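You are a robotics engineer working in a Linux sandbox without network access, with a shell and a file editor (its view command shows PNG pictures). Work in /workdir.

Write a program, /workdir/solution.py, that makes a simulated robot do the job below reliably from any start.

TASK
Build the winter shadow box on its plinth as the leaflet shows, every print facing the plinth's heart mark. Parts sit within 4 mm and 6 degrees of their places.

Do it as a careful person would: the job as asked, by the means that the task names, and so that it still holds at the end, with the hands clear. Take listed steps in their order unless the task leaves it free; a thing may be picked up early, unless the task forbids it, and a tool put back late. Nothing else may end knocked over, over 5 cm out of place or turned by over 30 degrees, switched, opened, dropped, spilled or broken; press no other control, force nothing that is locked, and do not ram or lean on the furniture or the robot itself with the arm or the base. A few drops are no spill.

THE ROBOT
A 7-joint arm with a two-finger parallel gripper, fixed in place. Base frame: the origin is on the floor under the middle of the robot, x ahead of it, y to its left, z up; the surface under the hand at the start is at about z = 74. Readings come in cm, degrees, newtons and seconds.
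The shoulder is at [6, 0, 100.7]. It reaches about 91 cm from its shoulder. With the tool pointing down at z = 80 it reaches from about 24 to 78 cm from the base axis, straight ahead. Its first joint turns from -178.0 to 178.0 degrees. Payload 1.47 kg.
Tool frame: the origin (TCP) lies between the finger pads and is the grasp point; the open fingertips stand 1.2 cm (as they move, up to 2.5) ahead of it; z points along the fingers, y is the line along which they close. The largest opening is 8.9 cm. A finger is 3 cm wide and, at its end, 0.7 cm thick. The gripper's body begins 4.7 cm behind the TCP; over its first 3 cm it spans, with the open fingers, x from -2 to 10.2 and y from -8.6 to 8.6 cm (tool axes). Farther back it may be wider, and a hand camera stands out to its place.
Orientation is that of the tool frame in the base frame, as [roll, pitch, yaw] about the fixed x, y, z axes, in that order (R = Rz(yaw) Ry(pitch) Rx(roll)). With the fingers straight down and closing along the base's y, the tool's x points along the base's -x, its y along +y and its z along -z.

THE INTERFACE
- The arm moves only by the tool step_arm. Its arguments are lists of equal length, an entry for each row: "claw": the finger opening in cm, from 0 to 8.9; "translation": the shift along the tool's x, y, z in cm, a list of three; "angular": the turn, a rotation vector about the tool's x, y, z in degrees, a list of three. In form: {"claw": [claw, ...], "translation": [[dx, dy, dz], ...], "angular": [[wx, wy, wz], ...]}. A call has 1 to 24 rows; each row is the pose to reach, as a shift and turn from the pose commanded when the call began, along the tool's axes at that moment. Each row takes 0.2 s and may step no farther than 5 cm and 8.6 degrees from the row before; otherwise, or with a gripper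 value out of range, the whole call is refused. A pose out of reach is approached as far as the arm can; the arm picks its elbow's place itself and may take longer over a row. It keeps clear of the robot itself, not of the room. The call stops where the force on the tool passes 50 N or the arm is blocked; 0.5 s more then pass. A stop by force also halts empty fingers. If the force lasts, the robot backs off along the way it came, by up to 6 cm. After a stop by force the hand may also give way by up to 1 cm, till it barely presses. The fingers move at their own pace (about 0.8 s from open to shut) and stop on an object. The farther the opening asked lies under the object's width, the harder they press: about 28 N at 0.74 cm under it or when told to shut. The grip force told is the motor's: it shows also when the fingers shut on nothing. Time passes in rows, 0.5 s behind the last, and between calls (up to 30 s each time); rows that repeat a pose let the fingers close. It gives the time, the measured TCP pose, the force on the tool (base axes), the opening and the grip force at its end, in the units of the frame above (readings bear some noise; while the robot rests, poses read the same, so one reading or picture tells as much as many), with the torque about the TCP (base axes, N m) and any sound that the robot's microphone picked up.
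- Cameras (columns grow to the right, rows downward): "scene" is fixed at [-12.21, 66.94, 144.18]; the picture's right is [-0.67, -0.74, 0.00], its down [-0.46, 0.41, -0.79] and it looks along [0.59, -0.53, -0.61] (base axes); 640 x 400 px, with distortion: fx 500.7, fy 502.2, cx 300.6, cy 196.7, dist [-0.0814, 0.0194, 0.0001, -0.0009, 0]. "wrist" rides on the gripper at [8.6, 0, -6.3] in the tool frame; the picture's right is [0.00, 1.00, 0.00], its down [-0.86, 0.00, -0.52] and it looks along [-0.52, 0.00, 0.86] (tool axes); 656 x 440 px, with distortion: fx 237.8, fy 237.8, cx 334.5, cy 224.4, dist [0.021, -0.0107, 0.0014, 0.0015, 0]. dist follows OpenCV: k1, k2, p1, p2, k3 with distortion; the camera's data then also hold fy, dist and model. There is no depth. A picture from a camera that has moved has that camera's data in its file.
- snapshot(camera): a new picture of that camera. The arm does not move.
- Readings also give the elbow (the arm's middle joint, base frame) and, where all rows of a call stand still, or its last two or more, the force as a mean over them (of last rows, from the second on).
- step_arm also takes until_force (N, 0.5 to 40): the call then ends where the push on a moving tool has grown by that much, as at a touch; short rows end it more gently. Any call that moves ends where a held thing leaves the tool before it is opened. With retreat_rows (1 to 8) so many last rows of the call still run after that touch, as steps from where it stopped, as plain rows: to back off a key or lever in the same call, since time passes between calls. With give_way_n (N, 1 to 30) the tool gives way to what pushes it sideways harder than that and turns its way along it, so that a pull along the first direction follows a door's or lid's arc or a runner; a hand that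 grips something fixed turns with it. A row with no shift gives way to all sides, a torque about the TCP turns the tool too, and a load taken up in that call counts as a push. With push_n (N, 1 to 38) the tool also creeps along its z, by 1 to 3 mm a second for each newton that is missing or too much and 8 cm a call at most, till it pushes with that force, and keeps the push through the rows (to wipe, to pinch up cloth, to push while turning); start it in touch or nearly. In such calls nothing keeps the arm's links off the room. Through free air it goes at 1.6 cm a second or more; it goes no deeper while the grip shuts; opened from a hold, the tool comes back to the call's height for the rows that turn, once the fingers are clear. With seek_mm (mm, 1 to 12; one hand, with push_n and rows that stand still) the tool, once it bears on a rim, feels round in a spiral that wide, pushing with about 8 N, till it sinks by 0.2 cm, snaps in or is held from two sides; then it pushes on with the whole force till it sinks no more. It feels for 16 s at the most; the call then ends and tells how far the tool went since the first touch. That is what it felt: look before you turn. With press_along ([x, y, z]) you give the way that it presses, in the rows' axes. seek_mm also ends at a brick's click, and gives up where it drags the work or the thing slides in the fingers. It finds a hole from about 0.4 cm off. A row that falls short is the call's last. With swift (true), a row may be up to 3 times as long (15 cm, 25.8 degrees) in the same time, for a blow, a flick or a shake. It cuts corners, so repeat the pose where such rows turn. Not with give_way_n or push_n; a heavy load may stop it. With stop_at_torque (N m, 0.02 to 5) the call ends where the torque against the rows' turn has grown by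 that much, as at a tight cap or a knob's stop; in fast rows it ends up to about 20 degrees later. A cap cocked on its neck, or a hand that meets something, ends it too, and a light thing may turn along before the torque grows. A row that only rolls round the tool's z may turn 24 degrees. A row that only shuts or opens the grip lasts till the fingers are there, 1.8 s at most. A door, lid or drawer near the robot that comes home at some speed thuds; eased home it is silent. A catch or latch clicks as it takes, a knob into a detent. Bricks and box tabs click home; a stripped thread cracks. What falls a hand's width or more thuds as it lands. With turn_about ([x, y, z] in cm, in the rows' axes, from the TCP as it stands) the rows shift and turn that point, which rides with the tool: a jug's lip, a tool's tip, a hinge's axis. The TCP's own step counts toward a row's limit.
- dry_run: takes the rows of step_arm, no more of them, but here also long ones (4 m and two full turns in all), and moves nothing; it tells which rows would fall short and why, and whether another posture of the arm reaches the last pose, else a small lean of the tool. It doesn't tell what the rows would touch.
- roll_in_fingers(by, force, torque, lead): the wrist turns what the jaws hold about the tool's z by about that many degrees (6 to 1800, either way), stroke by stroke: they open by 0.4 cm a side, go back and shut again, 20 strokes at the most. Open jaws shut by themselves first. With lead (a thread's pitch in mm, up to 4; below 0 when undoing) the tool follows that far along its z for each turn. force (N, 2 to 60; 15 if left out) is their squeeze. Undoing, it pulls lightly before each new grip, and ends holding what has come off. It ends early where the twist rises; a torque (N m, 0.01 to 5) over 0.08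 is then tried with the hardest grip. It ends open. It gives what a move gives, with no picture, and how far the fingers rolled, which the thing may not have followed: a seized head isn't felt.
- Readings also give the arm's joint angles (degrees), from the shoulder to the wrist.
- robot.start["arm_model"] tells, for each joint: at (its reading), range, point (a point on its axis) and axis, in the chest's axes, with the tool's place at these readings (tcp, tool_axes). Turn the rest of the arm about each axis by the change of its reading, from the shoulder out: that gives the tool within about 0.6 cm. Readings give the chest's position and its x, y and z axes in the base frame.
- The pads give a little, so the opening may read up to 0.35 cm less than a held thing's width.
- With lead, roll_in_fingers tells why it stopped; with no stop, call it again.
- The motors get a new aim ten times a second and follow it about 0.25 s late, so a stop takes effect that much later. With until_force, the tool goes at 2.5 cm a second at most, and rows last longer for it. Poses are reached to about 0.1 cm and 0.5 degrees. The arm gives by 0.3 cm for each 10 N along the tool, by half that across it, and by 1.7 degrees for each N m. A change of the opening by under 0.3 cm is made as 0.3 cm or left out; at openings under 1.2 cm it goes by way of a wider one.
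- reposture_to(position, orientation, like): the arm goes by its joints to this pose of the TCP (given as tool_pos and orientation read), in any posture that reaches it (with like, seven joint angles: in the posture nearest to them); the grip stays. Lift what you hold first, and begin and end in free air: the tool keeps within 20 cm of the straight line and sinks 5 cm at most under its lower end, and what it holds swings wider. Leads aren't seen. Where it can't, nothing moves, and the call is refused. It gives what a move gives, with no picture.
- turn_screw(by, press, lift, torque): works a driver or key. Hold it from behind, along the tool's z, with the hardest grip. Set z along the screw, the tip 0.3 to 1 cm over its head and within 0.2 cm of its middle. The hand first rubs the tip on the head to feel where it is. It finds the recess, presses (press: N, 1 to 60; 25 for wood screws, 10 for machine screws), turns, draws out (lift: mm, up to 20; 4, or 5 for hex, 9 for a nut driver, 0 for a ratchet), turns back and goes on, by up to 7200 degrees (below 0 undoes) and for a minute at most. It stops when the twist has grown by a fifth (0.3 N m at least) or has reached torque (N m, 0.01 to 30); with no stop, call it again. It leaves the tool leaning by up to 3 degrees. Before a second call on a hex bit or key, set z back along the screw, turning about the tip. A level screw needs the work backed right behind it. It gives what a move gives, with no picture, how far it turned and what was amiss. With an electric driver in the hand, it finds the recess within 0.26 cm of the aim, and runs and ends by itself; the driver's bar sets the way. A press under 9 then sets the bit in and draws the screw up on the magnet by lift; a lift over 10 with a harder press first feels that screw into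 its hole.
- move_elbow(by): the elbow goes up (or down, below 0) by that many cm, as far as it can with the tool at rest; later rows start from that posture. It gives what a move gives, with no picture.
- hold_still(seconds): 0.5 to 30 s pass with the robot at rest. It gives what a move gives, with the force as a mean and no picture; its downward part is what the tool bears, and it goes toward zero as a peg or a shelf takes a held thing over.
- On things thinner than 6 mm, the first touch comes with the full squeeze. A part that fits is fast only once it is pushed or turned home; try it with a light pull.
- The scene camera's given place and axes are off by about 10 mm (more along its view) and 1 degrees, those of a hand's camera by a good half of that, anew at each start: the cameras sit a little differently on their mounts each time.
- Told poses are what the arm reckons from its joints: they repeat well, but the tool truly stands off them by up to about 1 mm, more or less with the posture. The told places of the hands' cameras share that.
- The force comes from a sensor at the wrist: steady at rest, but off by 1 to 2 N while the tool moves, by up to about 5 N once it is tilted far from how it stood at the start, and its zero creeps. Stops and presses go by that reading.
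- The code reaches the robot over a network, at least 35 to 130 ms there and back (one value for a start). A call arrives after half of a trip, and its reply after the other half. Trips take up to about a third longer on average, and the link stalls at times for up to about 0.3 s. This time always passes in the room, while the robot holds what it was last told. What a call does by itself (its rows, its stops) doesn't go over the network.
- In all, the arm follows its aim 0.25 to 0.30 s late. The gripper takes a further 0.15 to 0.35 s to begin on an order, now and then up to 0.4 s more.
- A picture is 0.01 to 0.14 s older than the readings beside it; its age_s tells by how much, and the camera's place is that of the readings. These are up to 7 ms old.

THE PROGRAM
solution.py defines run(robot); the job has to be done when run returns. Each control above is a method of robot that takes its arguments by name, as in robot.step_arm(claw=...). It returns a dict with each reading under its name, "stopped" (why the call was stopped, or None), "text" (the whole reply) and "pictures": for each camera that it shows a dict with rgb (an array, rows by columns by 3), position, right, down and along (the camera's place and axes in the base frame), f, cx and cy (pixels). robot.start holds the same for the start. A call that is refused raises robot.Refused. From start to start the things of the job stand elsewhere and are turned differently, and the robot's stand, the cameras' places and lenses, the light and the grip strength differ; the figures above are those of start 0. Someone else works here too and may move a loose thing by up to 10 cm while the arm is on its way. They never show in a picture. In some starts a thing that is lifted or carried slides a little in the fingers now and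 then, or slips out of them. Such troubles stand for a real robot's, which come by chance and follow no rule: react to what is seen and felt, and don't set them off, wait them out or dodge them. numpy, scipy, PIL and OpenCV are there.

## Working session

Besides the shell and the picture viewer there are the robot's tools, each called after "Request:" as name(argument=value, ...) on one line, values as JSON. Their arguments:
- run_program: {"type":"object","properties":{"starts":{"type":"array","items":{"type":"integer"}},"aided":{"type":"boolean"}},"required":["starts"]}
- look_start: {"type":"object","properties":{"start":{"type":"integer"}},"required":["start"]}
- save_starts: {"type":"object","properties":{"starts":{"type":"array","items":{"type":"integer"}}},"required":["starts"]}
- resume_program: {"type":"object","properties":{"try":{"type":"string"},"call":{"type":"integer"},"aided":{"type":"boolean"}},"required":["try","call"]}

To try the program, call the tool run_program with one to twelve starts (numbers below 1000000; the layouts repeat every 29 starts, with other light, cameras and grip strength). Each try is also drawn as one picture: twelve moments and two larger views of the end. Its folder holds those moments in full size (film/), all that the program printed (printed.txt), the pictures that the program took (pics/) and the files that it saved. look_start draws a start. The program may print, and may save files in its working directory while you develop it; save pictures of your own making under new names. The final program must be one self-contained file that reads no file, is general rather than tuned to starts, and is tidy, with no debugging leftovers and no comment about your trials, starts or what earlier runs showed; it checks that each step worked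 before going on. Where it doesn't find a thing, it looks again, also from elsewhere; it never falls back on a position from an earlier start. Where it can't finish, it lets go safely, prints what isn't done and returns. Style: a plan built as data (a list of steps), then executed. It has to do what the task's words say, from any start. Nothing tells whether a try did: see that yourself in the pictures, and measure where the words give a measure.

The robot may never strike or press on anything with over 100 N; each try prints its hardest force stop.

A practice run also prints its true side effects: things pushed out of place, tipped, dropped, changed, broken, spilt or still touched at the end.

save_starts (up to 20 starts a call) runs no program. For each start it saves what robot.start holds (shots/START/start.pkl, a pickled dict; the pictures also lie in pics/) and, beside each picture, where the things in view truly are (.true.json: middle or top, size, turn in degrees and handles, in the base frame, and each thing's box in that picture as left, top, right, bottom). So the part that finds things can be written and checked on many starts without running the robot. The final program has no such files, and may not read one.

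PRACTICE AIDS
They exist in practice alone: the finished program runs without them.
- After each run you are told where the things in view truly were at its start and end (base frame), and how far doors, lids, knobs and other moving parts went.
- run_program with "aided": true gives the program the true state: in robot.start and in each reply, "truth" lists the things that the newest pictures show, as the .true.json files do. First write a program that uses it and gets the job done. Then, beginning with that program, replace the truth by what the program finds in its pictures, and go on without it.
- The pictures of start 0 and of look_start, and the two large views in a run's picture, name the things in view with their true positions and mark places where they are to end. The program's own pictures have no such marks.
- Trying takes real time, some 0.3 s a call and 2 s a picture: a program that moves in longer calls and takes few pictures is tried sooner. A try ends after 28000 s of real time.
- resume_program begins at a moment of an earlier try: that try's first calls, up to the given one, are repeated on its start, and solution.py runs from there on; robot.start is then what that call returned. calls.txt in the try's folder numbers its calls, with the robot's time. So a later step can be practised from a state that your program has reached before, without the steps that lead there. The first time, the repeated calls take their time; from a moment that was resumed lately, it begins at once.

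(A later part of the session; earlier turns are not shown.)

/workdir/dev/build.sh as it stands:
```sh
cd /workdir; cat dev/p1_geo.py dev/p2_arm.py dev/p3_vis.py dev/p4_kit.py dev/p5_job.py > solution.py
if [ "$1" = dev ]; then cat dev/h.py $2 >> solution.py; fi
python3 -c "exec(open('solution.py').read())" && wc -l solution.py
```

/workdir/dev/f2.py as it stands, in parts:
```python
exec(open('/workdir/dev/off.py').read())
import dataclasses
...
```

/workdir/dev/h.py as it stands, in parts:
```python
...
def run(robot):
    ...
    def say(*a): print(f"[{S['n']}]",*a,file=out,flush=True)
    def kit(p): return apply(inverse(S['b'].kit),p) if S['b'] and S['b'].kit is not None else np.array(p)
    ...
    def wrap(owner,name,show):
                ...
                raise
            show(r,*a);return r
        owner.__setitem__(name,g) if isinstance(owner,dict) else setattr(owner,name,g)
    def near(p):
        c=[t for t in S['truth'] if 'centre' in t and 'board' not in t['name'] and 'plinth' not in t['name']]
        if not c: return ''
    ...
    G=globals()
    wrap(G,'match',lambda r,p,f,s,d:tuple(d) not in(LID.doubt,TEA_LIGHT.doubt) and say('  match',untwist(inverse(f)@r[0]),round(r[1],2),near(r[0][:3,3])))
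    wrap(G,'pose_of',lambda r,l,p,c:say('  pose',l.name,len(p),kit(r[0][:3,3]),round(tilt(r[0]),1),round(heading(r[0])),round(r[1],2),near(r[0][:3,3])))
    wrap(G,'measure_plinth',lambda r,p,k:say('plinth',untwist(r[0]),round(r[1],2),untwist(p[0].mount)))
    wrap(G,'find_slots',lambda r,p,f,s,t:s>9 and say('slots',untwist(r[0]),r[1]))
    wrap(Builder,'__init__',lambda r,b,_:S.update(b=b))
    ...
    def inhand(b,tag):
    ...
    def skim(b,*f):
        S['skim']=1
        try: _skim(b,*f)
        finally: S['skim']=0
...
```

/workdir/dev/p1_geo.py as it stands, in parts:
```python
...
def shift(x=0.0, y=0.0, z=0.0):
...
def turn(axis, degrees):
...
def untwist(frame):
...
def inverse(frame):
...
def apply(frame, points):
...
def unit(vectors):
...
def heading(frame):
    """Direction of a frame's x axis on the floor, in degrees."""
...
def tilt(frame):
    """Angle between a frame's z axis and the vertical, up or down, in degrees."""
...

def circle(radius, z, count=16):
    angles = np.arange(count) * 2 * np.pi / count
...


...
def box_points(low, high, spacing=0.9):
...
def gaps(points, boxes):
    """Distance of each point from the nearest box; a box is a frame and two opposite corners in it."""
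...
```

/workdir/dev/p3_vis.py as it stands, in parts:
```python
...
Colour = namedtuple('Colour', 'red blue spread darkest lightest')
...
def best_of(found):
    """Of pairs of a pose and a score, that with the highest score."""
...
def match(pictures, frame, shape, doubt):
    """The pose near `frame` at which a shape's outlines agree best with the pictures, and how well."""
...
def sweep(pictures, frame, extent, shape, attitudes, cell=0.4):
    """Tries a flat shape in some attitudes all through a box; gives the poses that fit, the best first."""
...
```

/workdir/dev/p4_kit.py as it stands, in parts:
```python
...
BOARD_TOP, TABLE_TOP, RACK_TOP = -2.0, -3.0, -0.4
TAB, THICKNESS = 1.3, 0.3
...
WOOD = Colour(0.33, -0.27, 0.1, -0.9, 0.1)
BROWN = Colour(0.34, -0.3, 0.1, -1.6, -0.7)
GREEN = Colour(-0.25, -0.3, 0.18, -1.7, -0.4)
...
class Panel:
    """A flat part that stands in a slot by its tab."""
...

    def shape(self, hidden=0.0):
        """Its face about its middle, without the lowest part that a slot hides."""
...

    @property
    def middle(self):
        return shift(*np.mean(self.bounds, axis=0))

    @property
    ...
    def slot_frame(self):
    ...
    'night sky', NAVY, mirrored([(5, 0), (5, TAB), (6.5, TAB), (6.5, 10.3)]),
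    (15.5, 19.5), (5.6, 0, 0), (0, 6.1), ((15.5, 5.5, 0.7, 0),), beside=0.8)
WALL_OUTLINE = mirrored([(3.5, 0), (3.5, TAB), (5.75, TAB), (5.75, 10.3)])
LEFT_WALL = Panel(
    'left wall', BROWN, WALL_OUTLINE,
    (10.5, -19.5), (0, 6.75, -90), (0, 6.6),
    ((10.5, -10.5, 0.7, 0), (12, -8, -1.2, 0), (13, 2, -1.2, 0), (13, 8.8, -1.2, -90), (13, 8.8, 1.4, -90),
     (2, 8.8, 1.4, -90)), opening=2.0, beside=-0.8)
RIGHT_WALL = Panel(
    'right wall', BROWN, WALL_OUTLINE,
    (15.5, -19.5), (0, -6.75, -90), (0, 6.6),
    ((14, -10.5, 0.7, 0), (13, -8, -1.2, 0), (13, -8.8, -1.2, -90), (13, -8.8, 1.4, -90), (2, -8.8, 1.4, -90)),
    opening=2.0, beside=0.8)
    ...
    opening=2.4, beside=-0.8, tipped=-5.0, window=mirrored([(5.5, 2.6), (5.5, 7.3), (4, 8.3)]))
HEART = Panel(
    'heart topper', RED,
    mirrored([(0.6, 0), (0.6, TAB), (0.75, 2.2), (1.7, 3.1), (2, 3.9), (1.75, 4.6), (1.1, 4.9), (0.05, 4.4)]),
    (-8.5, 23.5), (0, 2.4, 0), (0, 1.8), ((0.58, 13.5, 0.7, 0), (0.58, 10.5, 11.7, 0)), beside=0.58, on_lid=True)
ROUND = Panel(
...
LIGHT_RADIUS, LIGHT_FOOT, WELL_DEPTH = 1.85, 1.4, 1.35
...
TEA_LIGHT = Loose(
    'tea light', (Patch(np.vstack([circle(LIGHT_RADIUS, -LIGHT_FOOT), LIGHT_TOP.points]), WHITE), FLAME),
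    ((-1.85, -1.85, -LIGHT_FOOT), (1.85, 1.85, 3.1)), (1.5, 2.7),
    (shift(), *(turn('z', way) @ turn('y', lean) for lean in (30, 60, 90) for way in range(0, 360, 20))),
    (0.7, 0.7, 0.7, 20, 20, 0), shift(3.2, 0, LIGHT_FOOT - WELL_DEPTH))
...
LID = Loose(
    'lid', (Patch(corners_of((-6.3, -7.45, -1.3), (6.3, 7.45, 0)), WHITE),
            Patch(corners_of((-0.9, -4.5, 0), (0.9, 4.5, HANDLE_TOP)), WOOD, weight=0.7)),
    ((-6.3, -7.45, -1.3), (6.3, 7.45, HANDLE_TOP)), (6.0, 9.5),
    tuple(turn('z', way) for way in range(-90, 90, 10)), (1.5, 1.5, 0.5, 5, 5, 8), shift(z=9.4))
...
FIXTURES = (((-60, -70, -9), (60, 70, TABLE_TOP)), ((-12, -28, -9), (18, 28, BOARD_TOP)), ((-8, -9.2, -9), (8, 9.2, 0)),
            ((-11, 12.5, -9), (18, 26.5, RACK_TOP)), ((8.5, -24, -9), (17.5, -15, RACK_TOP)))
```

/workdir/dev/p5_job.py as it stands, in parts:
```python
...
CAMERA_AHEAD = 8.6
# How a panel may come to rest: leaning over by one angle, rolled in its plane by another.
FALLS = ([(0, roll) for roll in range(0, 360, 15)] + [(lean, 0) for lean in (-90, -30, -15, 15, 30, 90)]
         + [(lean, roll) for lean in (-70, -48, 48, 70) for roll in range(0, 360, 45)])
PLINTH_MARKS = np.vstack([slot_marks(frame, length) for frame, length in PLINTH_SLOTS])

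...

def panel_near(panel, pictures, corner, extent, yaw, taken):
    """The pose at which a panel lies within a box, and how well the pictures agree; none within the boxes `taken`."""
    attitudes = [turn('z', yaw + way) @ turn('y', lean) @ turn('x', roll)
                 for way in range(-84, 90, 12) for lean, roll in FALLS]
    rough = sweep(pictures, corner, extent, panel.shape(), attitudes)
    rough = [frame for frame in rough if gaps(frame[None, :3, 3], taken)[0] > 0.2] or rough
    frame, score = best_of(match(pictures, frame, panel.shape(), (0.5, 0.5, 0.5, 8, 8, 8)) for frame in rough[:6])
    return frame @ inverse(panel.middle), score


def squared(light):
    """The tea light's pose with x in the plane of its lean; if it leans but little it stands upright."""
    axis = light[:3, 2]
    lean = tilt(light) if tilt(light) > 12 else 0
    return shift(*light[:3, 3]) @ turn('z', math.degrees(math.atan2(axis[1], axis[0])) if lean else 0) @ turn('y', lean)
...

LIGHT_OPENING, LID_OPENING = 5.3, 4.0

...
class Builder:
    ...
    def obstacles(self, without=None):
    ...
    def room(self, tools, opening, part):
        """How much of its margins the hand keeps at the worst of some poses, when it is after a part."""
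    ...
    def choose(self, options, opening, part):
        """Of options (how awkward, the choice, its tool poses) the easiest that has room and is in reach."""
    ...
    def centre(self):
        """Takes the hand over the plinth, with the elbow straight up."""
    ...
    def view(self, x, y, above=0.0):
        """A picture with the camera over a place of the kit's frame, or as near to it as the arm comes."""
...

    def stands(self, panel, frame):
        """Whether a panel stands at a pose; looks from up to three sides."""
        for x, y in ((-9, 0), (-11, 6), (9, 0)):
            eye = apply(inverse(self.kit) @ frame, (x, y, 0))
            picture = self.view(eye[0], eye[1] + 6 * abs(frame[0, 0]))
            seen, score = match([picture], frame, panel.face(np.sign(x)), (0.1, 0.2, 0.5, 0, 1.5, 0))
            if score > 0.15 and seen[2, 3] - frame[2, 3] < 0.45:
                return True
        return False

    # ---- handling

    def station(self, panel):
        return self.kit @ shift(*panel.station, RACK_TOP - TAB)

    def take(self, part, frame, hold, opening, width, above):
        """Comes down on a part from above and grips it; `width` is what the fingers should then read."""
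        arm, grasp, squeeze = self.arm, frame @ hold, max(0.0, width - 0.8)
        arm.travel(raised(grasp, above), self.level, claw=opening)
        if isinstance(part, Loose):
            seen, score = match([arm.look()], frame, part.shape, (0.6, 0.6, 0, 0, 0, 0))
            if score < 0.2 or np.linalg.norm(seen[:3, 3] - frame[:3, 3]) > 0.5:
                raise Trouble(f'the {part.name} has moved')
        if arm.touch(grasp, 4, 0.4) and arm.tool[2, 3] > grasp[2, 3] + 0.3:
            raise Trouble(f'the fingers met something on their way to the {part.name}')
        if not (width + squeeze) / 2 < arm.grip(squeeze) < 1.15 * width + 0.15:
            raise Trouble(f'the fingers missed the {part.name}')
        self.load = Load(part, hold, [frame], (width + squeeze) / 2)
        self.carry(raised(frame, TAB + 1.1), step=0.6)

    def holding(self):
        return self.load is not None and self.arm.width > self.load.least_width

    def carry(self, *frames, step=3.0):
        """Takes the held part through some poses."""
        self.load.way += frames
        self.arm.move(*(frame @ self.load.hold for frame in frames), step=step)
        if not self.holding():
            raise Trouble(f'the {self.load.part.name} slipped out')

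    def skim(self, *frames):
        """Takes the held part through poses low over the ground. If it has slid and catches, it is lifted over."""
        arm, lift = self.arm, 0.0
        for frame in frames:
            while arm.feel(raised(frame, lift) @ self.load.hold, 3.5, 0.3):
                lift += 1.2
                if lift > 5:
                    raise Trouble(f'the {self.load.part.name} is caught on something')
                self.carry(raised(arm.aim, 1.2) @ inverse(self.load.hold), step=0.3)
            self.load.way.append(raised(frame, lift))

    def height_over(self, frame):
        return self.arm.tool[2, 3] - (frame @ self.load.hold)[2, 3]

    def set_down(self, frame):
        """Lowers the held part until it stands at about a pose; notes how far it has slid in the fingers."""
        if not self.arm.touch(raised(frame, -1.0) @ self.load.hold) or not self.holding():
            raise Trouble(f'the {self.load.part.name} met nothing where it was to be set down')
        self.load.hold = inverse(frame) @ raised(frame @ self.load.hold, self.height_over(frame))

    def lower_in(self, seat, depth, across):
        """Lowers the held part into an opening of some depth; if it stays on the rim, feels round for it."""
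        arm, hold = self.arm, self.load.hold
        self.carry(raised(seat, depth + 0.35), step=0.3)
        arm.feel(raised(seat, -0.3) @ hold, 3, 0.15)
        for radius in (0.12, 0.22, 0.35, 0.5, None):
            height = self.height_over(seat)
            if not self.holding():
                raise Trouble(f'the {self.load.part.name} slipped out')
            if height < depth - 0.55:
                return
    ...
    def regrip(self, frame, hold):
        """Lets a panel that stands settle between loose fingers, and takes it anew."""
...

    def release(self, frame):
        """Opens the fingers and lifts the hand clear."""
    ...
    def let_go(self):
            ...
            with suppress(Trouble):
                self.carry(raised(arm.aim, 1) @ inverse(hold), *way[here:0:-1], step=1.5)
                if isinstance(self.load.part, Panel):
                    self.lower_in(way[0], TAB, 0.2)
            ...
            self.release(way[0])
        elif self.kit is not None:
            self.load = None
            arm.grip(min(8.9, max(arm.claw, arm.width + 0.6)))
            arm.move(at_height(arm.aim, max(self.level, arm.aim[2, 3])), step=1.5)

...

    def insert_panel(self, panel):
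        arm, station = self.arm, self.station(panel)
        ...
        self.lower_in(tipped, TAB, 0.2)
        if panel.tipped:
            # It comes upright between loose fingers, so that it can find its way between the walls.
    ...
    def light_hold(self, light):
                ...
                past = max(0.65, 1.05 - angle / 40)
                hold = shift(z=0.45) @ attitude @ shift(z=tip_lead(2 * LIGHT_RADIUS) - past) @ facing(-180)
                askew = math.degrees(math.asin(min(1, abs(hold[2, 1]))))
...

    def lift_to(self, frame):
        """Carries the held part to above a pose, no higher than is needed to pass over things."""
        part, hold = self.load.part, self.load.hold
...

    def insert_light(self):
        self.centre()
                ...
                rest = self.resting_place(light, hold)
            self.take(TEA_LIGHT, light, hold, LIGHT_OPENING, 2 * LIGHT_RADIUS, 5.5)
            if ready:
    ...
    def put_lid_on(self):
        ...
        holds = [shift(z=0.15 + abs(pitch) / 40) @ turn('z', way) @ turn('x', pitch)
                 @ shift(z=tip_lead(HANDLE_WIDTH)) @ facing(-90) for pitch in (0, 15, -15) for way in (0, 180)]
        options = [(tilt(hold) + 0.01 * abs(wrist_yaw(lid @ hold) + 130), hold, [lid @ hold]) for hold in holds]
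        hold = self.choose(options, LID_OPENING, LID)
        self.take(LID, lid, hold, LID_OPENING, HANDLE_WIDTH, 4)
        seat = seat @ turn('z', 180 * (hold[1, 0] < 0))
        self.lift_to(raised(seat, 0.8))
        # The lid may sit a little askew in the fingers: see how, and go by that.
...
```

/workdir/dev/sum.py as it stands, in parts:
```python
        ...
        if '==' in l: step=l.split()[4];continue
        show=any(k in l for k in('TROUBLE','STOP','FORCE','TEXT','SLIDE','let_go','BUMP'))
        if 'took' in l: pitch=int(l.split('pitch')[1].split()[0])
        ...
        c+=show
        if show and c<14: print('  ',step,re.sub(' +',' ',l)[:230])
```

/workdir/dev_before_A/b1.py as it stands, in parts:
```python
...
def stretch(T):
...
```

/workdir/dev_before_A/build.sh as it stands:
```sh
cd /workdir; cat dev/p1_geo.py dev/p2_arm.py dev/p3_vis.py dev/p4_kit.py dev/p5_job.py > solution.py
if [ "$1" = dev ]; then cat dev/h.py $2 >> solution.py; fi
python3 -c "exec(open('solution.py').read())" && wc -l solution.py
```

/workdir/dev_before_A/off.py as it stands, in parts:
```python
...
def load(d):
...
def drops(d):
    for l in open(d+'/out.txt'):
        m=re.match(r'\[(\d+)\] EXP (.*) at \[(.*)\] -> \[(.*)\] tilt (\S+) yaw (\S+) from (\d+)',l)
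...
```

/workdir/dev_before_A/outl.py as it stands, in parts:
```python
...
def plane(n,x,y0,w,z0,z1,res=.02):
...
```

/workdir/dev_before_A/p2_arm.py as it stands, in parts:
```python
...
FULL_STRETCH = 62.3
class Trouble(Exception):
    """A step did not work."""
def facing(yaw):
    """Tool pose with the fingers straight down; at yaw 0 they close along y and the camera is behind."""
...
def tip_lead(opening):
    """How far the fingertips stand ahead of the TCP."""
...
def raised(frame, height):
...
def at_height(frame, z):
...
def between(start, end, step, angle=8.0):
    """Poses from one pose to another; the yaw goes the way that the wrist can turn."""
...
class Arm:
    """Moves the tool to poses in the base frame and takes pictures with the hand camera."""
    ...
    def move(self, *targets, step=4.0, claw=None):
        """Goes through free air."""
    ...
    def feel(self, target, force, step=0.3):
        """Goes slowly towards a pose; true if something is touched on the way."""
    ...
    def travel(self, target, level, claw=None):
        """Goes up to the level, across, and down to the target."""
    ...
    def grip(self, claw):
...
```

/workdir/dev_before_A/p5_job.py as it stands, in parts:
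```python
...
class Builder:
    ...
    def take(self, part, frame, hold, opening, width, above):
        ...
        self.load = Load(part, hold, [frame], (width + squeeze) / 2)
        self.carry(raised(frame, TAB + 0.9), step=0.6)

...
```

```bash
cd /workdir && cat > /tmp/w.py <<'E'
exec(open('/workdir/dev/off.py').read())
import glob,dataclasses
for d in sorted(glob.glob('runs/025*')):
    if d.endswith('124'): continue
    K,P=load(d);L=open(d+'/out.txt').read();n=[int(x) for x in re.findall(r'\[(\d+)\] == set the (?:left|right|window)',L)]
    A=[P[k][0] for k in sorted(P) if n[0]<k<=n[1]];B=[P[k][0] for k in sorted(P) if n[1]<k<=n[2]]
    st=K@shift(10.5,-19.5,-1.7);st2=K@shift(15.5,-19.5,-1.7);seat=K@LEFT_WALL.slot_frame@shift(z=-1.3);seat2=K@RIGHT_WALL.slot_frame@shift(z=-1.3)
    o=[]
    for c in (BROWN,Colour(0.33,-0.3,0.1,-1.6,0.1),Colour(0.33,-0.3,0.06,-1.6,-.4)):
        w=dataclasses.replace(LEFT_WALL,colour=c)
        o.append(np.array([match([p],f@w.middle,w.shape(TAB),(0.1,0.2,0.5,0,1.5,0))[1] for p,f in((A[0],st),(B[0],st2),(A[-1],seat),(B[-1],seat2),(B[0],st),(A[-1],seat2))]))
    print(d[-3:],*o)
E
python3 /tmp/w.py
```

```text
117 [0.47 0.52 0.43 0.5  0.07 0.02] [ 0.47  0.44  0.42  0.51  0.13 -0.01] [ 0.61  0.59  0.48  0.52  0.13 -0.01]
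118 [0.45 0.52 0.4  0.51 0.09 0.06] [0.43 0.45 0.41 0.51 0.11 0.05] [0.57 0.56 0.48 0.51 0.13 0.05]
119 [0.45 0.5  0.36 0.45 0.04 0.04] [0.47 0.48 0.41 0.51 0.14 0.01] [ 0.61  0.6   0.46  0.51  0.14 -0.  ]
122 [0.44 0.54 0.34 0.52 0.06 0.01] [0.45 0.48 0.41 0.52 0.13 0.01] [ 0.57  0.58  0.48  0.53  0.13 -0.03]
123 [ 0.43  0.51  0.43  0.53  0.11 -0.02] [ 0.44  0.41  0.41  0.52  0.1  -0.02] [ 0.57  0.54  0.49  0.52  0.13 -0.02]
127 [0.46 0.55 0.29 0.56 0.04 0.03] [ 0.46  0.42  0.4   0.55  0.12 -0.02] [ 0.61  0.56  0.49  0.55  0.13 -0.02]
129 [0.45 0.53 0.4  0.5  0.04 0.01] [0.45 0.43 0.4  0.52 0.14 0.  ] [0.58 0.57 0.46 0.51 0.14 0.  ]
130 [0.44 0.52 0.43 0.51 0.07 0.01] [0.44 0.45 0.41 0.51 0.14 0.02] [0.57 0.59 0.46 0.51 0.14 0.01]
138 [0.45 0.5  0.44 0.51 0.08 0.01] [ 0.46  0.44  0.43  0.51  0.13 -0.01] [ 0.59  0.57  0.5   0.52  0.12 -0.02]
142 [ 0.41  0.53  0.35  0.5   0.1  -0.01] [ 0.43  0.43  0.43  0.49 -0.03 -0.01] [0.55 0.58 0.5  0.49 0.03 0.01]
144 [0.46 0.5  0.38 0.51 0.09 0.03] [0.47 0.44 0.42 0.53 0.13 0.03] [0.61 0.6  0.48 0.54 0.13 0.02]
```

```bash
cd /workdir && python3 - <<'E'
def sub(s,a,b):
    assert s.count(a)==1,(s.count(a),a);return s.replace(a,b)
p='dev/p4_kit.py';s=open(p).read()
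s=sub(s,"BROWN = Colour(0.34, -0.3, 0.1, -1.6, -0.7)","BROWN = Colour(0.33, -0.3, 0.06, -1.6, -0.3)")
s=s.replace("((0.58, 13.5, 0.7, 0), (0.58, 10.5, 11.7, 0))","TOPPER_ROUTE")
s=sub(s,"HEART = Panel(","TOPPER_ROUTE = ((0.58, 13.5, 0.7, 0), (0.58, 10.5, 11.9, 0), (0.58, 6.5, 11.7, 0))\nHEART = Panel(")
open(p,'w').write(s)

p='dev/p1_geo.py';s=open(p).read()
s=sub(s,'''def circle(''','''def alike(first, second, distance, degrees):
    difference = untwist(inverse(first) @ second)
    return np.linalg.norm(difference[:3]) < distance and np.linalg.norm(difference[3:]) < degrees


def circle(''')
open(p,'w').write(s)

p='dev/p5_job.py';s=open(p).read()
a=s.index('def panel_near(');b=s.index('def squared(')
s=s[:a]+'''def panel_near(panel, pictures, corner, extent, yaw, taken):
    """The pose at which a panel lies within a box, and how well the pictures agree; none within the boxes `taken`."""
    found = []
    for falls, likely in FALLS:
        attitudes = [turn('z', yaw + way) @ turn('y', lean) @ turn('x', roll)
                     for way in range(-84, 90, 12) for lean, roll in falls]
        rough = sweep(pictures, corner, extent, panel.shape(), attitudes)
        for frame in [frame for frame in rough if gaps(frame[None, :3, 3], taken)[0] > 0.2][:4]:
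            frame, score = match(pictures, frame, panel.shape(), (0.5, 0.5, 0.5, 8, 8, 8))
            found.append((frame @ inverse(panel.middle), score * likely))
    return best_of(found + [(corner, 0)])


'''+s[b:]
a=s.index('# How a panel may come');b=s.index('PLINTH_MARKS =')
s=s[:a]+'''PANEL_VIEWS = ((-13, 3), (-8, 14), (8, 14), (13, 3), (0, 6))
SEARCH_PLACES = ((0, 2), (-7, 17), (10, 17), (14, 0), (12, -16), (-4, -14), (-14, 4), (-6, 30))
# How a panel may come to rest, as its lean and its roll in its own plane, and how likely that is.
FALLS = (([(0, roll) for roll in (-15, 0, 15)], 1.0),
         ([(0, roll) for roll in range(-135, 136, 15)] + [(lean, 0) for lean in (-90, -30, -15, 15, 30, 90)]
          + [(lean, roll) for lean in (-70, -48, 48, 70) for roll in range(0, 360, 45)], 0.9))
'''+s[b:]

a=s.index('    def stands(');b=s.index('    # ---- handling')
s=s[:a]+'''    def stands(self, panel, frame):
        """Whether a panel stands in a slot; looks from up to three sides."""
        middle = frame @ panel.middle
        for x, y in ((-9, 0), (-11, 6), (9, 0)):
            eye = apply(inverse(self.kit) @ frame, (x, y, 0))
            picture = self.view(eye[0], eye[1] + 6 * abs(frame[0, 0]))
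            seen, score = match([picture], middle, panel.shape(TAB), (0.1, 0.2, 0.5, 0, 1.5, 0))
            if score > 0.25 and seen[2, 3] - middle[2, 3] < 0.45:
                return True
        return False

    def locate(self, panel):
        """Looks for a panel round the place where it was last, then all over the board."""
        last = inverse(self.kit) @ self.places[panel] @ panel.middle
        taken = self.obstacles(panel)[len(FIXTURES):]
        extent = (18, 18, max(last[2, 3], panel.middle[2, 3]) + 1.5 - TABLE_TOP)

        def look_round(x, y):
            pictures = [self.view(x + dx, y + dy, 2) for dx, dy in PANEL_VIEWS]
            return panel_near(panel, pictures, self.kit @ shift(x - 9, y - 9, TABLE_TOP), extent, heading(last), taken)

        found = []
        for place in (last[:2, 3], *SEARCH_PLACES):
            frame, score = look_round(*place)
            seen_at = (inverse(self.kit) @ frame @ panel.middle)[:2, 3]
            found.append(look_round(*seen_at) if score > 0.18 and math.dist(seen_at, place) > 4 else (frame, score))
            if found[-1][1] > 0.3:
                break
        frame, score = best_of(found)
        if score < 0.2:
            raise Trouble(f'the {panel.name} was not found')
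        self.places[panel] = frame
        return frame

'''+s[b:]

a=s.index('    def take(');b=s.index('        if isinstance(part, Loose):')
s=s[:a]+'''    def take(self, part, frame, hold, opening, width):
        """Comes down on a part and grips it; `width` is what the fingers should then read."""
        arm, grasp, squeeze = self.arm, frame @ hold, max(0.0, width - 0.8)
        up = unit((0, 0, 1) - grasp[2, 1] * grasp[:3, 1])
        arm.travel(shift(*5.5 * up) @ grasp, self.level, claw=opening)
'''+s[b:]
s=sub(s,"self.carry(raised(frame, TAB + 0.9), step=0.6)" if "TAB + 0.9" in s else "self.carry(raised(frame, TAB + 1.1), step=0.6)","self.carry(shift(*(TAB + 1.1) * up) @ frame, step=0.6)")

a=s.index('    def holding(');b=s.index('    def height_over(')
s=s[:a]+'''    def holding(self):
        return self.load is not None and self.arm.width > self.load.least_width

    def check_hold(self):
        if not self.holding():
            raise Trouble(f'the {self.load.part.name} slipped out')

    def carry(self, *frames, step=3.0):
        """Takes the held part through some poses."""
        self.load.way += frames
        self.arm.move(*(frame @ self.load.hold for frame in frames), step=step)
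        self.check_hold()

    def skim(self, *frames):
        """Feels the way through some poses with the held part. Where it has slid and catches on an edge,
        it is lifted over; returns by how much."""
        arm, lift = self.arm, 0.0
        for frame in frames:
            while arm.feel(raised(frame, lift) @ self.load.hold, 3.5, 0.3):
                self.check_hold()
                lift += 1.0
                if lift > 5:
                    raise Trouble(f'the {self.load.part.name} is caught on something')
                self.carry(raised(arm.aim, 1.0) @ inverse(self.load.hold), step=0.3)
            self.load.way.append(raised(frame, lift))
        return lift

    def lift_to(self, frame):
        """Takes the held part to above a pose, no higher than is needed to pass over things."""
        part, hold = self.load.part, self.load.hold
        ends, boxes = (self.arm.aim, frame @ hold), self.obstacles(part)
        points = apply(inverse(hold), box_points(*part.bounds))
        lowest = max(ends[0][2, 3], ends[1][2, 3] + 1.6)
        for height in lowest + np.arange(14):
            over = [at_height(tool, height) for tool in ends]
            tools = between(*over, 0.6, 4)
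            swept = np.vstack([apply(raised(tool, -1.2), points) for tool in tools])
            if self.room(tools[::3], self.arm.width, part) > 1.2 and gaps(swept, boxes).min() > 0.3:
                break
        self.carry(over[0] @ inverse(hold), step=1.5)
        self.skim(over[1] @ inverse(hold))

'''+s[b:]
a=s.index('    def lift_to(self, frame):\n        """Carries');b=s.index('    def insert_light(')
s=s[:a]+s[b:]
s=sub(s,"""        self.load.hold = inverse(frame) @ raised(frame @ self.load.hold, self.height_over(frame))
""","""        self.load.hold = inverse(frame) @ raised(frame @ self.load.hold, self.height_over(frame))
        self.load.way = [frame, raised(frame, 0.7)]
""")
s=sub(s,"""            if not self.holding():
                raise Trouble(f'the {self.load.part.name} slipped out')
            if height <""","""            self.check_hold()
            if height <""")
s=sub(s,'''    def release(self, frame):''','''    def stand(self, frame, hold):
        """Sets a panel down on its tab; takes it anew unless it sits in the fingers as it should."""
        self.set_down(frame)
        if not alike(self.load.hold, hold, 0.3, 3):
            self.regrip(frame, hold)

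    def release(self, frame):''')
s=sub(s,"""                self.carry(raised(arm.aim, 1) @ inverse(hold), *way[here:0:-1], step=1.5)
""","""                self.skim(raised(arm.aim, 1) @ inverse(hold), *way[here:0:-1])
""")
s=sub(s,"""        elif self.kit is not None:
            self.load = None
""","""        elif self.kit is not None:
            if self.load is not None:
                self.places[self.load.part], self.load = arm.tool @ inverse(self.load.hold), None
""")
a=s.index('    def insert_panel(');b=s.index('        if panel.tipped:')
s=s[:a]+'''    def bring_from_rack(self, panel, rim):
        """Takes a panel out of the rack and along its route, to stand at `rim`."""
        station = self.station(panel)
        # Where the rack is far off, the tool leans in the panel's plane.
        for lean in range(0, 41, 4):
            hold = panel.hold(lean)
            if max(stretch(station @ hold), stretch(at_height(station @ hold, self.level))) < FULL_STRETCH:
                break
        self.take(panel, station, hold, panel.opening, THICKNESS)
        aside = station @ shift(-0.8, 0, TAB)
        if self.skim(raised(aside, 1.1)):
            self.stand(aside, hold)
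            self.carry(raised(aside, 1.1), step=0.6)
        route = [self.kit @ shift(x, y, z) @ turn('z', way) @ turn('y', panel.tipped) for x, y, z, way in panel.route]
        if panel.on_lid:
            self.carry(*(self.kit @ shift(*point) for point in CLIMB[1:]))
        self.skim(*route, raised(rim, 0.7))
        self.stand(rim, hold)

    def bring_back(self, panel, frame, rim):
        """Takes a panel up where it came to rest, to stand at `rim`."""
        options = []
        for lean in range(-60, 61, 10):
            for higher in (0, 1, 2):
                for side in (0, 180):
                    hold = raised(panel.hold(lean, side), higher)
                    awkward = math.hypot(tilt(frame @ hold), 1.3 * lean) + 6 * higher + side / 18
                    if tilt(frame @ hold) < 70 and (frame @ hold)[2, 2] < 0:
                        options.append((awkward, (hold, panel.hold(0, side)), [frame @ hold, rim @ hold]))
        hold, upright = self.choose(options, STRAY_OPENING, panel)
        self.take(panel, frame, hold, STRAY_OPENING, THICKNESS)
        self.lift_to(rim)
        self.stand(rim, upright)

    def insert_panel(self, panel):
        station = self.station(panel)
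        seat = (self.handle if panel.on_lid else self.kit) @ panel.slot_frame @ shift(z=-TAB)
        rim, tipped = seat @ shift(panel.beside, 0, TAB), seat @ turn('y', panel.tipped)
        self.centre()
        frame = self.places[panel]
        if not (alike(frame, station, 0.01, 1) and self.stands(panel, station)):
            frame = self.locate(panel)
        if alike(frame @ panel.middle, seat @ panel.middle, 0.45, 6):
            self.places[panel] = seat
            return
        if alike(frame @ panel.middle, station @ panel.middle, 0.45, 6):
            self.bring_from_rack(panel, rim)
        else:
            self.bring_back(panel, frame, rim)
        self.carry(raised(rim, 0.35), step=0.3)
        self.lower_in(tipped, TAB, 0.2)
'''+s[b:]
s=sub(s,"LIGHT_OPENING, LID_OPENING = 5.3, 4.0","STRAY_OPENING, LIGHT_OPENING, LID_OPENING = 1.6, 5.3, 4.0")
s=sub(s,"2 * LIGHT_RADIUS, 5.5)","2 * LIGHT_RADIUS)")
s=sub(s,"HANDLE_WIDTH, 4)","HANDLE_WIDTH)")
s=sub(s,"self.lift_to(raised(seat, 0.8))","self.lift_to(raised(seat, 1.4))")
s=sub(s,"""        if panel.on_lid:
            self.carry(*(self.kit @ shift(*point) for point in CLIMB[1:]))
        self.skim(*route, raised(rim, 0.7))
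""","""        self.skim(*route)
        if panel.on_lid:
            self.carry(*(self.kit @ shift(*point) for point in CLIMB))
        self.skim(raised(rim, 0.7))
""")
open(p,'w').write(s)
p='dev/p4_kit.py';s=open(p).read()
s=sub(s,"TOPPER_ROUTE = ((0.58, 13.5, 0.7, 0), (0.58, 10.5, 11.9, 0), (0.58, 6.5, 11.7, 0))\n","# The toppers go to the rack's edge, and climb from there to over the lid.\nTOPPER_ROUTE, CLIMB = ((0.58, 13.5, 0.7, 0),), ((0.58, 10.5, 12), (0.58, 6.5, 11.6))\n")
s=sub(s,'''    @property
    def middle(self):''','''    def hold(self, lean=0.0, side=0):
        """The tool's pose on it, leaning in its plane; with `side` 180 the camera is on the other side."""
        return shift(0, *self.grip) @ turn('x', lean) @ shift(z=tip_lead(THICKNESS)) @ facing(-90 - side)

    @property
    def middle(self):''')
open(p,'w').write(s)
p='dev/h.py';s=open(p).read()
s=sub(s,"        try: _skim(b,*f)","        try: return _skim(b,*f)")
s=sub(s,"tuple(d) not in(LID.doubt,TEA_LIGHT.doubt)","tuple(d) not in(LID.doubt,TEA_LIGHT.doubt,(.5,.5,.5,8,8,8))")
s=sub(s,"    wrap(G,'measure_plinth'","    wrap(G,'panel_near',lambda r,p,*a:say('  NEAR',p.name,kit((r[0]@p.middle)[:3,3]),untwist(r[0])[3:].round(),round(r[1],2),near((r[0]@p.middle)[:3,3])))\n    wrap(Builder,'lift_to',lambda r,b,f:say('  lift_to',round(b.height_over(f),1)))\n    wrap(G,'measure_plinth'")
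open(p,'w').write(s)
p='dev/sum.py';s=open(p).read()
s=s.replace("'let_go','BUMP'","'let_go','BUMP','NEAR','SLIP'").replace("re.sub(' +',' ',l)","re.sub(' +',' ',l.split('stopped in row')[0] if 'BUMP' in l else l)")
open(p,'w').write(s)
E
cat > dev/x_slip.py <<'E'
def hook(say,S,robot):
    "deliberate slips: opens the fingers briefly at a random row while a panel is skimmed (once per panel)"
    import os
    rng=np.random.default_rng(int(abs(robot.start['pictures']['wrist']['position'][0])*1e4)%99991)
    done=set();left={}
    _f=Arm.follow
    def follow(a,poses,**o):
        b=S['b'];l=b.load
        if l and S.get('skim') and isinstance(l.part,Panel) and l.part not in done:
            n=left.setdefault(l.part,int(rng.integers(3,{'left':170,'right':120,'window':125,'night':80}.get(l.part.name.split()[0],65))))
            if n<len(poses):
                done.add(l.part);r=_f(a,poses[:n],**o) if n else None
                if r: return r
                out=rng.random()<OUT;say('SLIP',l.part.name,'out' if out else 'slide',apply(inverse(b.kit),(a.aim@inverse(l.hold))[:3,3]))
                a.grip(1.0)
                if out:
                    up=a.aim;a.move(at_height(up,(up@inverse(l.hold))[2,3]*0+up[2,3]+5),step=1);a.grip(0);a.tool=a.aim=a.tool;return 'the held thing left the tool'
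                a.grip(0);poses=poses[n:]
            else: left[l.part]-=len(poses)
        return _f(a,poses,**o)
    Arm.follow=follow
OUT=.6
E
bash dev/build.sh dev dev/x_slip.py
```

```text
1336 solution.py
```

Request:
run_program(starts=[145], aided=true)

```text
start 145: the program ran to its end; ended at 524 s after 320 calls; force stops 0; side effects: none; picture: runs/026_start145/film.png
truly, at the start (base frame, cm): night sky panel middle [51.7, 36.5, 80.5], turned -90.0 degrees; snowy hills panel middle [43.2, 36.5, 78.9], turned -90.0 degrees; village panel middle [38.7, 36.5, 78.7], turned -90.0 degrees; fir tree middle [33.2, 40.5, 78.2], turned -90.0 degrees; snowman middle [33.2, 32.5, 78.0], turned -90.0 degrees; side wall middle [46.7, -2.5, 80.5], turned -90.0 degrees; side wall middle [51.7, -2.5, 80.5], turned -90.0 degrees; window frame middle [47.5, 36.5, 80.5], turned -90.0 degrees; heart topper middle [27.7, 40.5, 77.8], turned -90.0 degrees; round topper middle [27.7, 32.5, 77.8], turned -90.0 degrees; battery tea light middle [48.3, 12.3, 77.3], turned 78.0 degrees; shadow box lid middle [34.2, -6.6, 76.4], turned 38.0 degrees; slotted plinth middle [36.2, 17.0, 76.0], turned -90.0 degrees; shadow box kit board middle [39.2, 17.0, 75.3], turned -90.0 degrees; shadow box leaflet middle [69.2, 24.5, 87.3], turned -93.0 degrees
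truly, at the end (base frame, cm): night sky panel middle [53.9, 20.8, 75.2], turned -95.0 degrees; snowy hills panel middle [36.8, 17.0, 79.3], turned -90.0 degrees; village panel middle [34.8, 17.0, 79.1], turned -90.0 degrees; fir tree middle [32.8, 20.4, 78.6], turned -90.0 degrees; snowman middle [32.8, 13.6, 78.4], turned -90.0 degrees; side wall middle [46.7, -2.5, 80.5], turned -90.0 degrees; side wall middle [51.7, -2.5, 80.5], turned -90.0 degrees; window frame middle [47.5, 36.5, 80.5], turned -90.0 degrees; heart topper middle [27.7, 40.5, 77.8], turned -90.0 degrees; round topper middle [27.7, 32.5, 77.8], turned -90.0 degrees; battery tea light middle [39.4, 17.0, 77.9], turned 54.0 degrees; shadow box lid middle [34.2, -6.6, 76.4], turned 38.0 degrees; shadow box leaflet middle [69.2, 24.5, 87.3], turned -93.0 degrees; shadow box kit board middle [39.2, 17.0, 75.3], turned -90.0 degrees; slotted plinth middle [36.2, 17.0, 76.0], turned -90.0 degrees; yellow t-shirt middle [61.3, 58.3, 77.7], its own corners (two of the hem, then the upper outer ends) [[62.8, 53.5, 74.5], [56.8, 55.2, 74.6], [52.6, 58.1, 74.5], [62.6, 61.8, 74.6]], the middle of its top edge [56.8, 56.5, 79.1], 18% lying open
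set the fir tree in its slot: the fir tree slipped out
set the snowy hills in its slot: the snowy hills slipped out
set the night sky in its slot: the night sky slipped out
set the night sky in its slot: the hand has no room for the night sky
set the night sky in its slot: the hand has no room for the night sky
set the night sky in its slot: the hand has no room for the night sky
set the night sky in its slot: the hand has no room for the night sky
set the night sky in its slot: the hand has no room for the night sky
Not done: set the night sky in its slot; set the left wall in its slot; set the right wall in its slot; set the window frame in its slot; put the lid on; set the round topper in its slot; set the heart topper in its slot; take the hand away
```

```bash
cd /workdir; grep -v "^\[[0-9]*\]   match" runs/026_start145/out.txt | sed 's/  */ /g' | cut -c1-170 | head -70
```

```text
[0] == find the plinth 0.0
[2] slots [35.4 17.6 77. 0. 0. 0. ] 0.8452073
[18] plinth [36.22 17. 76.98 -0. 0. 0.1 ] 0.99 [ 0.44 0.21 -0.01 -0.44 0.57 -0.09]
[18] == set the snowman in its slot 22.4
[27] took snowman 0.32 yaw -90 pitch 0 [51.0, 5.6, -0.9, 137.5, 0.0, 37.0, -39.9]
[28] SLIP snowman slide [-3.8 15.49 0.71]
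[31] BUMP [-3.4 8.69 0.71] [ 0.2 1.1 -0.2] 0.28 stopped in row 24: the force on the tool changed by as much as was asked; the commanded pose now lies on the row's line, a
[36] set_down [-2.7 -3.4 0. ] 0 hold [-0. -0. 5.39] yaw -90 pitch 0
[37] inhand [0.04 0.11 0.12] tilt 0
[40] REGRIP 0.32
[41] inhand [-0.06 0.08 0.1 ] tilt 0
[45] lower_in [0.06 0. 0.04] [-1. -1. 3.]
[50] == set the fir tree in its slot 86.3
[58] took fir tree 0.28 yaw -90 pitch 0 [57.2, 15.6, -1.1, 123.6, 0.6, 40.8, -34.4]
[61] SLIP fir tree out [-3.32 14.33 0.7 ]
[64] BUMP [-3.36 14.35 5.75] [ 0. -0.2 -0.4] 0.0 None
[65] let_go False [-3.35 14.35 10.01] | fir tree [-3.39 14.4 2.52] tilt 0 yaw -90.0
[79] NEAR fir tree [-3.34 14.38 2.53] [ 0. 0. -1.] 0.37 | fir tree [-3.39 14.4 2.52] tilt 0 yaw -90.0
[84] took fir tree 0.28 yaw -91 pitch 1 [49.4, 1.8, -0.1, 139.4, 0.7, 38.7, -40.7]
[87] lift_to 2.0
[89] set_down [-2.7 3.4 0. ] 0 hold [-0. -0. 4.35] yaw -90 pitch 0
[90] inhand [-0.03 -0. 0.07] tilt 0
[93] lower_in [-0.01 0.05 -0. ] [-0.3 -0.3 0.2]
[98] == set the village in its slot 170.8
[106] took village 0.28 yaw -90 pitch 0 [53.4, 15.6, -5.6, 123.5, 2.3, 41.0, -43.7]
[109] SLIP village slide [0.15 6.78 0.68]
[114] set_down [-0.7 0. 0. ] 0 hold [-0. -0.3 5.01] yaw -90 pitch 0
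[115] inhand [ 0.01 -0.05 0.07] tilt 0
[118] REGRIP 0.28
[119] inhand [0.03 0.02 0.1 ] tilt 0
[123] lower_in [ 0.01 -0.02 -0.01] [-0.5 -0.5 3.2]
[128] == set the snowy hills in its slot 226.5
[136] took snowy hills 0.28 yaw -90 pitch 0 [52.8, 20.9, -7.0, 109.6, 3.3, 49.7, -46.0]
[139] SLIP snowy hills out [3.68 9.48 0.69]
[142] BUMP [3.68 9.48 5.65] [-0.4 0. -0.2] 0.0 None
[143] let_go False [ 3.62 12.05 13.17] | snowy hills panel [3.7 9.99 3.52] tilt 4 yaw -90.0
[157] NEAR snowy hills [3.78 9.94 3.54] [-3. 1. 0.] 0.46 | snowy hills panel [3.7 9.99 3.52] tilt 4 yaw -90.0
[162] took snowy hills 0.28 yaw -90 pitch 3 [52.0, 6.2, -10.4, 126.6, -0.7, 49.9, -47.9]
[165] lift_to 2.3
[167] set_down [1.3 0. 0. ] 0 hold [-0. 2.6 7.66] yaw -90 pitch 0
[168] inhand [-0.06 0.01 0.16] tilt 1
[171] lower_in [-0. -0.01 0.01] [-0.3 -0.4 0.3]
[176] == set the tea light in its well 309.6
[188] pose lid 3 [ -2.03 -23.68 -0.73] 1.6 -52 0.47 | shadow box lid [ -2.06 -23.6 -0.58] tilt 0 yaw 38.0
[188] pose tea light 3 [12.16 -4.86 -0.53] 5.0 0 0.44 | battery tea light [12.07 -4.72 0.32] tilt 0 yaw 78.0
[194] pose tea light 3 [12.11 -4.81 -0.64] 2.2 0 0.58 | battery tea light [12.07 -4.72 0.32] tilt 0 yaw 78.0
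[200] took tea light 3.71 yaw -156 pitch 0 [36.4, 10.8, -20.0, 134.4, 6.2, 35.7, -12.3]
[203] lift_to 7.6
[207] set_down [ 3.19 -4.2 1.4 ] 0 hold [0. 0. 1.76] yaw -180 pitch 0
[210] lower_in [ 0.03 -0.02 0.7 ] [-0.2 -0.4 0.1]
[217] == set the night sky in its slot 382.4
[225] took night sky 0.28 yaw -90 pitch 0 [48.1, 28.4, -11.2, 96.8, 6.5, 55.3, -55.6]
[229] SLIP night sky out [12.47 3.67 0.71]
[232] BUMP [12.43 3.65 5.74] [-0.5 -0.3 0. ] 0.0 None
[233] let_go False [12.42 3.65 14.3 ] | night sky panel [17.69 3.77 -1.78] tilt 90 yaw -95.0
[247] NEAR night sky [17.79 3.69 -2.09] [ 4. 90. -3.] 0.64 | night sky panel [17.69 3.77 -1.78] tilt 90 yaw -95.0
[257] NEAR night sky [17.78 3.66 -2.13] [ 4. 91. -3.] 0.63 | night sky panel [17.69 3.77 -1.78] tilt 90 yaw -95.0
[257] TROUBLE choose the hand has no room for the night sky
[258] let_go False [17.01 1.13 25.03] | night sky panel [17.69 3.77 -1.78] tilt 90 yaw -95.0
[272] NEAR night sky [17.74 3.71 -1.98] [125. -5. 125.] 0.7 | night sky panel [17.69 3.77 -1.78] tilt 90 yaw -95.0
[272] TROUBLE choose the hand has no room for the night sky
[273] let_go False [16.98 1.09 17.97] | night sky panel [17.69 3.77 -1.78] tilt 90 yaw -95.0
[287] NEAR night sky [17.72 3.71 -1.99] [125. -5. 126.] 0.68 | night sky panel [17.69 3.77 -1.78] tilt 90 yaw -95.0
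[287] TROUBLE choose the hand has no room for the night sky
[288] let_go False [16.98 1.16 18.02] | night sky panel [17.69 3.77 -1.78] tilt 90 yaw -95.0
[302] NEAR night sky [17.74 3.7 -1.99] [125. -6. 125.] 0.67 | night sky panel [17.69 3.77 -1.78] tilt 90 yaw -95.0
[302] TROUBLE choose the hand has no room for the night sky
[303] let_go False [17. 1.09 17.99] | night sky panel [17.69 3.77 -1.78] tilt 90 yaw -95.0
[317] NEAR night sky [17.74 3.71 -1.97] [125. -5. 125.] 0.67 | night sky panel [17.69 3.77 -1.78] tilt 90 yaw -95.0
[317] TROUBLE choose the hand has no room for the night sky
```

```bash
cd /workdir && python3 - <<'E'
def sub(s,a,b):
    assert s.count(a)==1,(s.count(a),a);return s.replace(a,b)
p='dev/p4_kit.py';s=open(p).read()
s=sub(s,"((15.5, 5.5, 0.7, 0),), beside=0.8)","\n    ((14.7, 6.8, 0.7, 0), (14.7, 5.5, -1.2, 0), (9.2, 0, -1.2, 0), (9.2, 0, 1.5, 0)), beside=0.8)").replace("(0, 6.1), \n","(0, 6.1),\n")
open(p,'w').write(s)
p='dev/x_slip.py';s=open(p).read()
s=s.replace("up=a.aim;","a.grip(1.0);a.grip(1.0);up=a.aim;").replace("'night':80","'night':90")
open(p,'w').write(s)
E
sed -n '/^SNOWMAN/,/^PANELS/p' dev/p4_kit.py; bash dev/build.sh dev dev/x_slip.py
```

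```text
SNOWMAN = Panel(
    'snowman', SNOW,
    mirrored([(0.8, 0), (0.8, TAB), (1.05, TAB), (1.1, 2.6), (0.6, 3.6), (0.7, 4.3), (0.45, 4.7), (0.45, 5.4)]),
    (-3, 15.5), (-3.4, -3.4, 0), (0, 1.8))
FIR_TREE = Panel(
    'fir tree', GREEN,
    mirrored([(0.6, 0), (0.6, TAB), (0.8, TAB), (0.8, 1.8), (1.5, 1.8), (0.6, 4.0), (0.05, 5.7)]),
    (-3, 23.5), (-3.4, 3.4, 0), (0, 1.8))
VILLAGE = Panel(
    'village', OCHRE,
    ((4, 0), (4, TAB), (6, TAB), (5.5, 3.2), (4.3, 4.2), (3, 3.4), (1.5, 4.9), (0, 3.6), (-0.1, 4.8), (-0.8, 6.7),
     (-1.5, 4.8), (-1.5, 2.1), (-2.3, 2.1), (-2.3, 3.1), (-3.8, 4.2), (-5.3, 3.1), (-6, TAB), (-4, TAB), (-4, 0)),
    (2.5, 19.5), (-1.4, 0, 0), (-0.3, 1.9))
HILLS = Panel(
    'snowy hills', SNOW,
    ((4.5, 0), (4.5, TAB), (6, TAB), (6, 5.8), (4.5, 6.7), (3, 7.1), (1.2, 6.2), (-0.5, 4.4), (-2, 5.4),
     (-4.2, 5.8), (-6, 5.1), (-6, TAB), (-4.5, TAB), (-4.5, 0)),
    (7, 19.5), (0.6, 0, 0), (2.6, 5.05), opening=1.2)
SKY = Panel(
    'night sky', NAVY, mirrored([(5, 0), (5, TAB), (6.5, TAB), (6.5, 10.3)]),
    (15.5, 19.5), (5.6, 0, 0), (0, 6.1),
    ((14.7, 6.8, 0.7, 0), (14.7, 5.5, -1.2, 0), (9.2, 0, -1.2, 0), (9.2, 0, 1.5, 0)), beside=0.8)
WALL_OUTLINE = mirrored([(3.5, 0), (3.5, TAB), (5.75, TAB), (5.75, 10.3)])
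LEFT_WALL = Panel(
    'left wall', BROWN, WALL_OUTLINE,
    (10.5, -19.5), (0, 6.75, -90), (0, 6.6),
    ((10.5, -10.5, 0.7, 0), (12, -8, -1.2, 0), (13, 2, -1.2, 0), (13, 8.8, -1.2, -90), (13, 8.8, 1.4, -90),
     (2, 8.8, 1.4, -90)), opening=2.0, beside=-0.8)
RIGHT_WALL = Panel(
    'right wall', BROWN, WALL_OUTLINE,
    (15.5, -19.5), (0, -6.75, -90), (0, 6.6),
    ((14, -10.5, 0.7, 0), (13, -8, -1.2, 0), (13, -8.8, -1.2, -90), (13, -8.8, 1.4, -90), (2, -8.8, 1.4, -90)),
    opening=2.0, beside=0.8)
FRAME = Panel(
    'window frame', RED, mirrored([(5.5, 0), (5.5, TAB), (6.5, TAB), (6.5, 10.3)]),
    (11.3, 19.5), (-5.6, 0, 0), (0, 6.8), ((-6.8, 19.5, 0.7, 0), (-6.8, 12, 1.5, 0), (-6.8, 2, 1.5, 0)),
    opening=2.4, beside=-0.8, tipped=-5.0, window=mirrored([(5.5, 2.6), (5.5, 7.3), (4, 8.3)]))
# The toppers go to the rack's edge, and climb from there to over the lid.
TOPPER_ROUTE, CLIMB = ((0.58, 13.5, 0.7, 0),), ((0.58, 10.5, 12), (0.58, 6.5, 11.6))
HEART = Panel(
    'heart topper', RED,
    mirrored([(0.6, 0), (0.6, TAB), (0.75, 2.2), (1.7, 3.1), (2, 3.9), (1.75, 4.6), (1.1, 4.9), (0.05, 4.4)]),
    (-8.5, 23.5), (0, 2.4, 0), (0, 1.8), TOPPER_ROUTE, beside=0.58, on_lid=True)
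ROUND = Panel(
    'round topper', TEAL,
    mirrored([(0.6, 0), (0.6, TAB), (0.85, 1.7), (1.55, 2.3), (1.8, 3.2), (1.55, 4.1), (0.9, 4.75), (0.05, 5)]),
    (-8.5, 15.5), (0, -2.4, 0), (0, 1.8), TOPPER_ROUTE, beside=0.58, on_lid=True)
PANELS = (SNOWMAN, FIR_TREE, VILLAGE, HILLS, SKY, LEFT_WALL, RIGHT_WALL, FRAME, HEART, ROUND)
1337 solution.py
```

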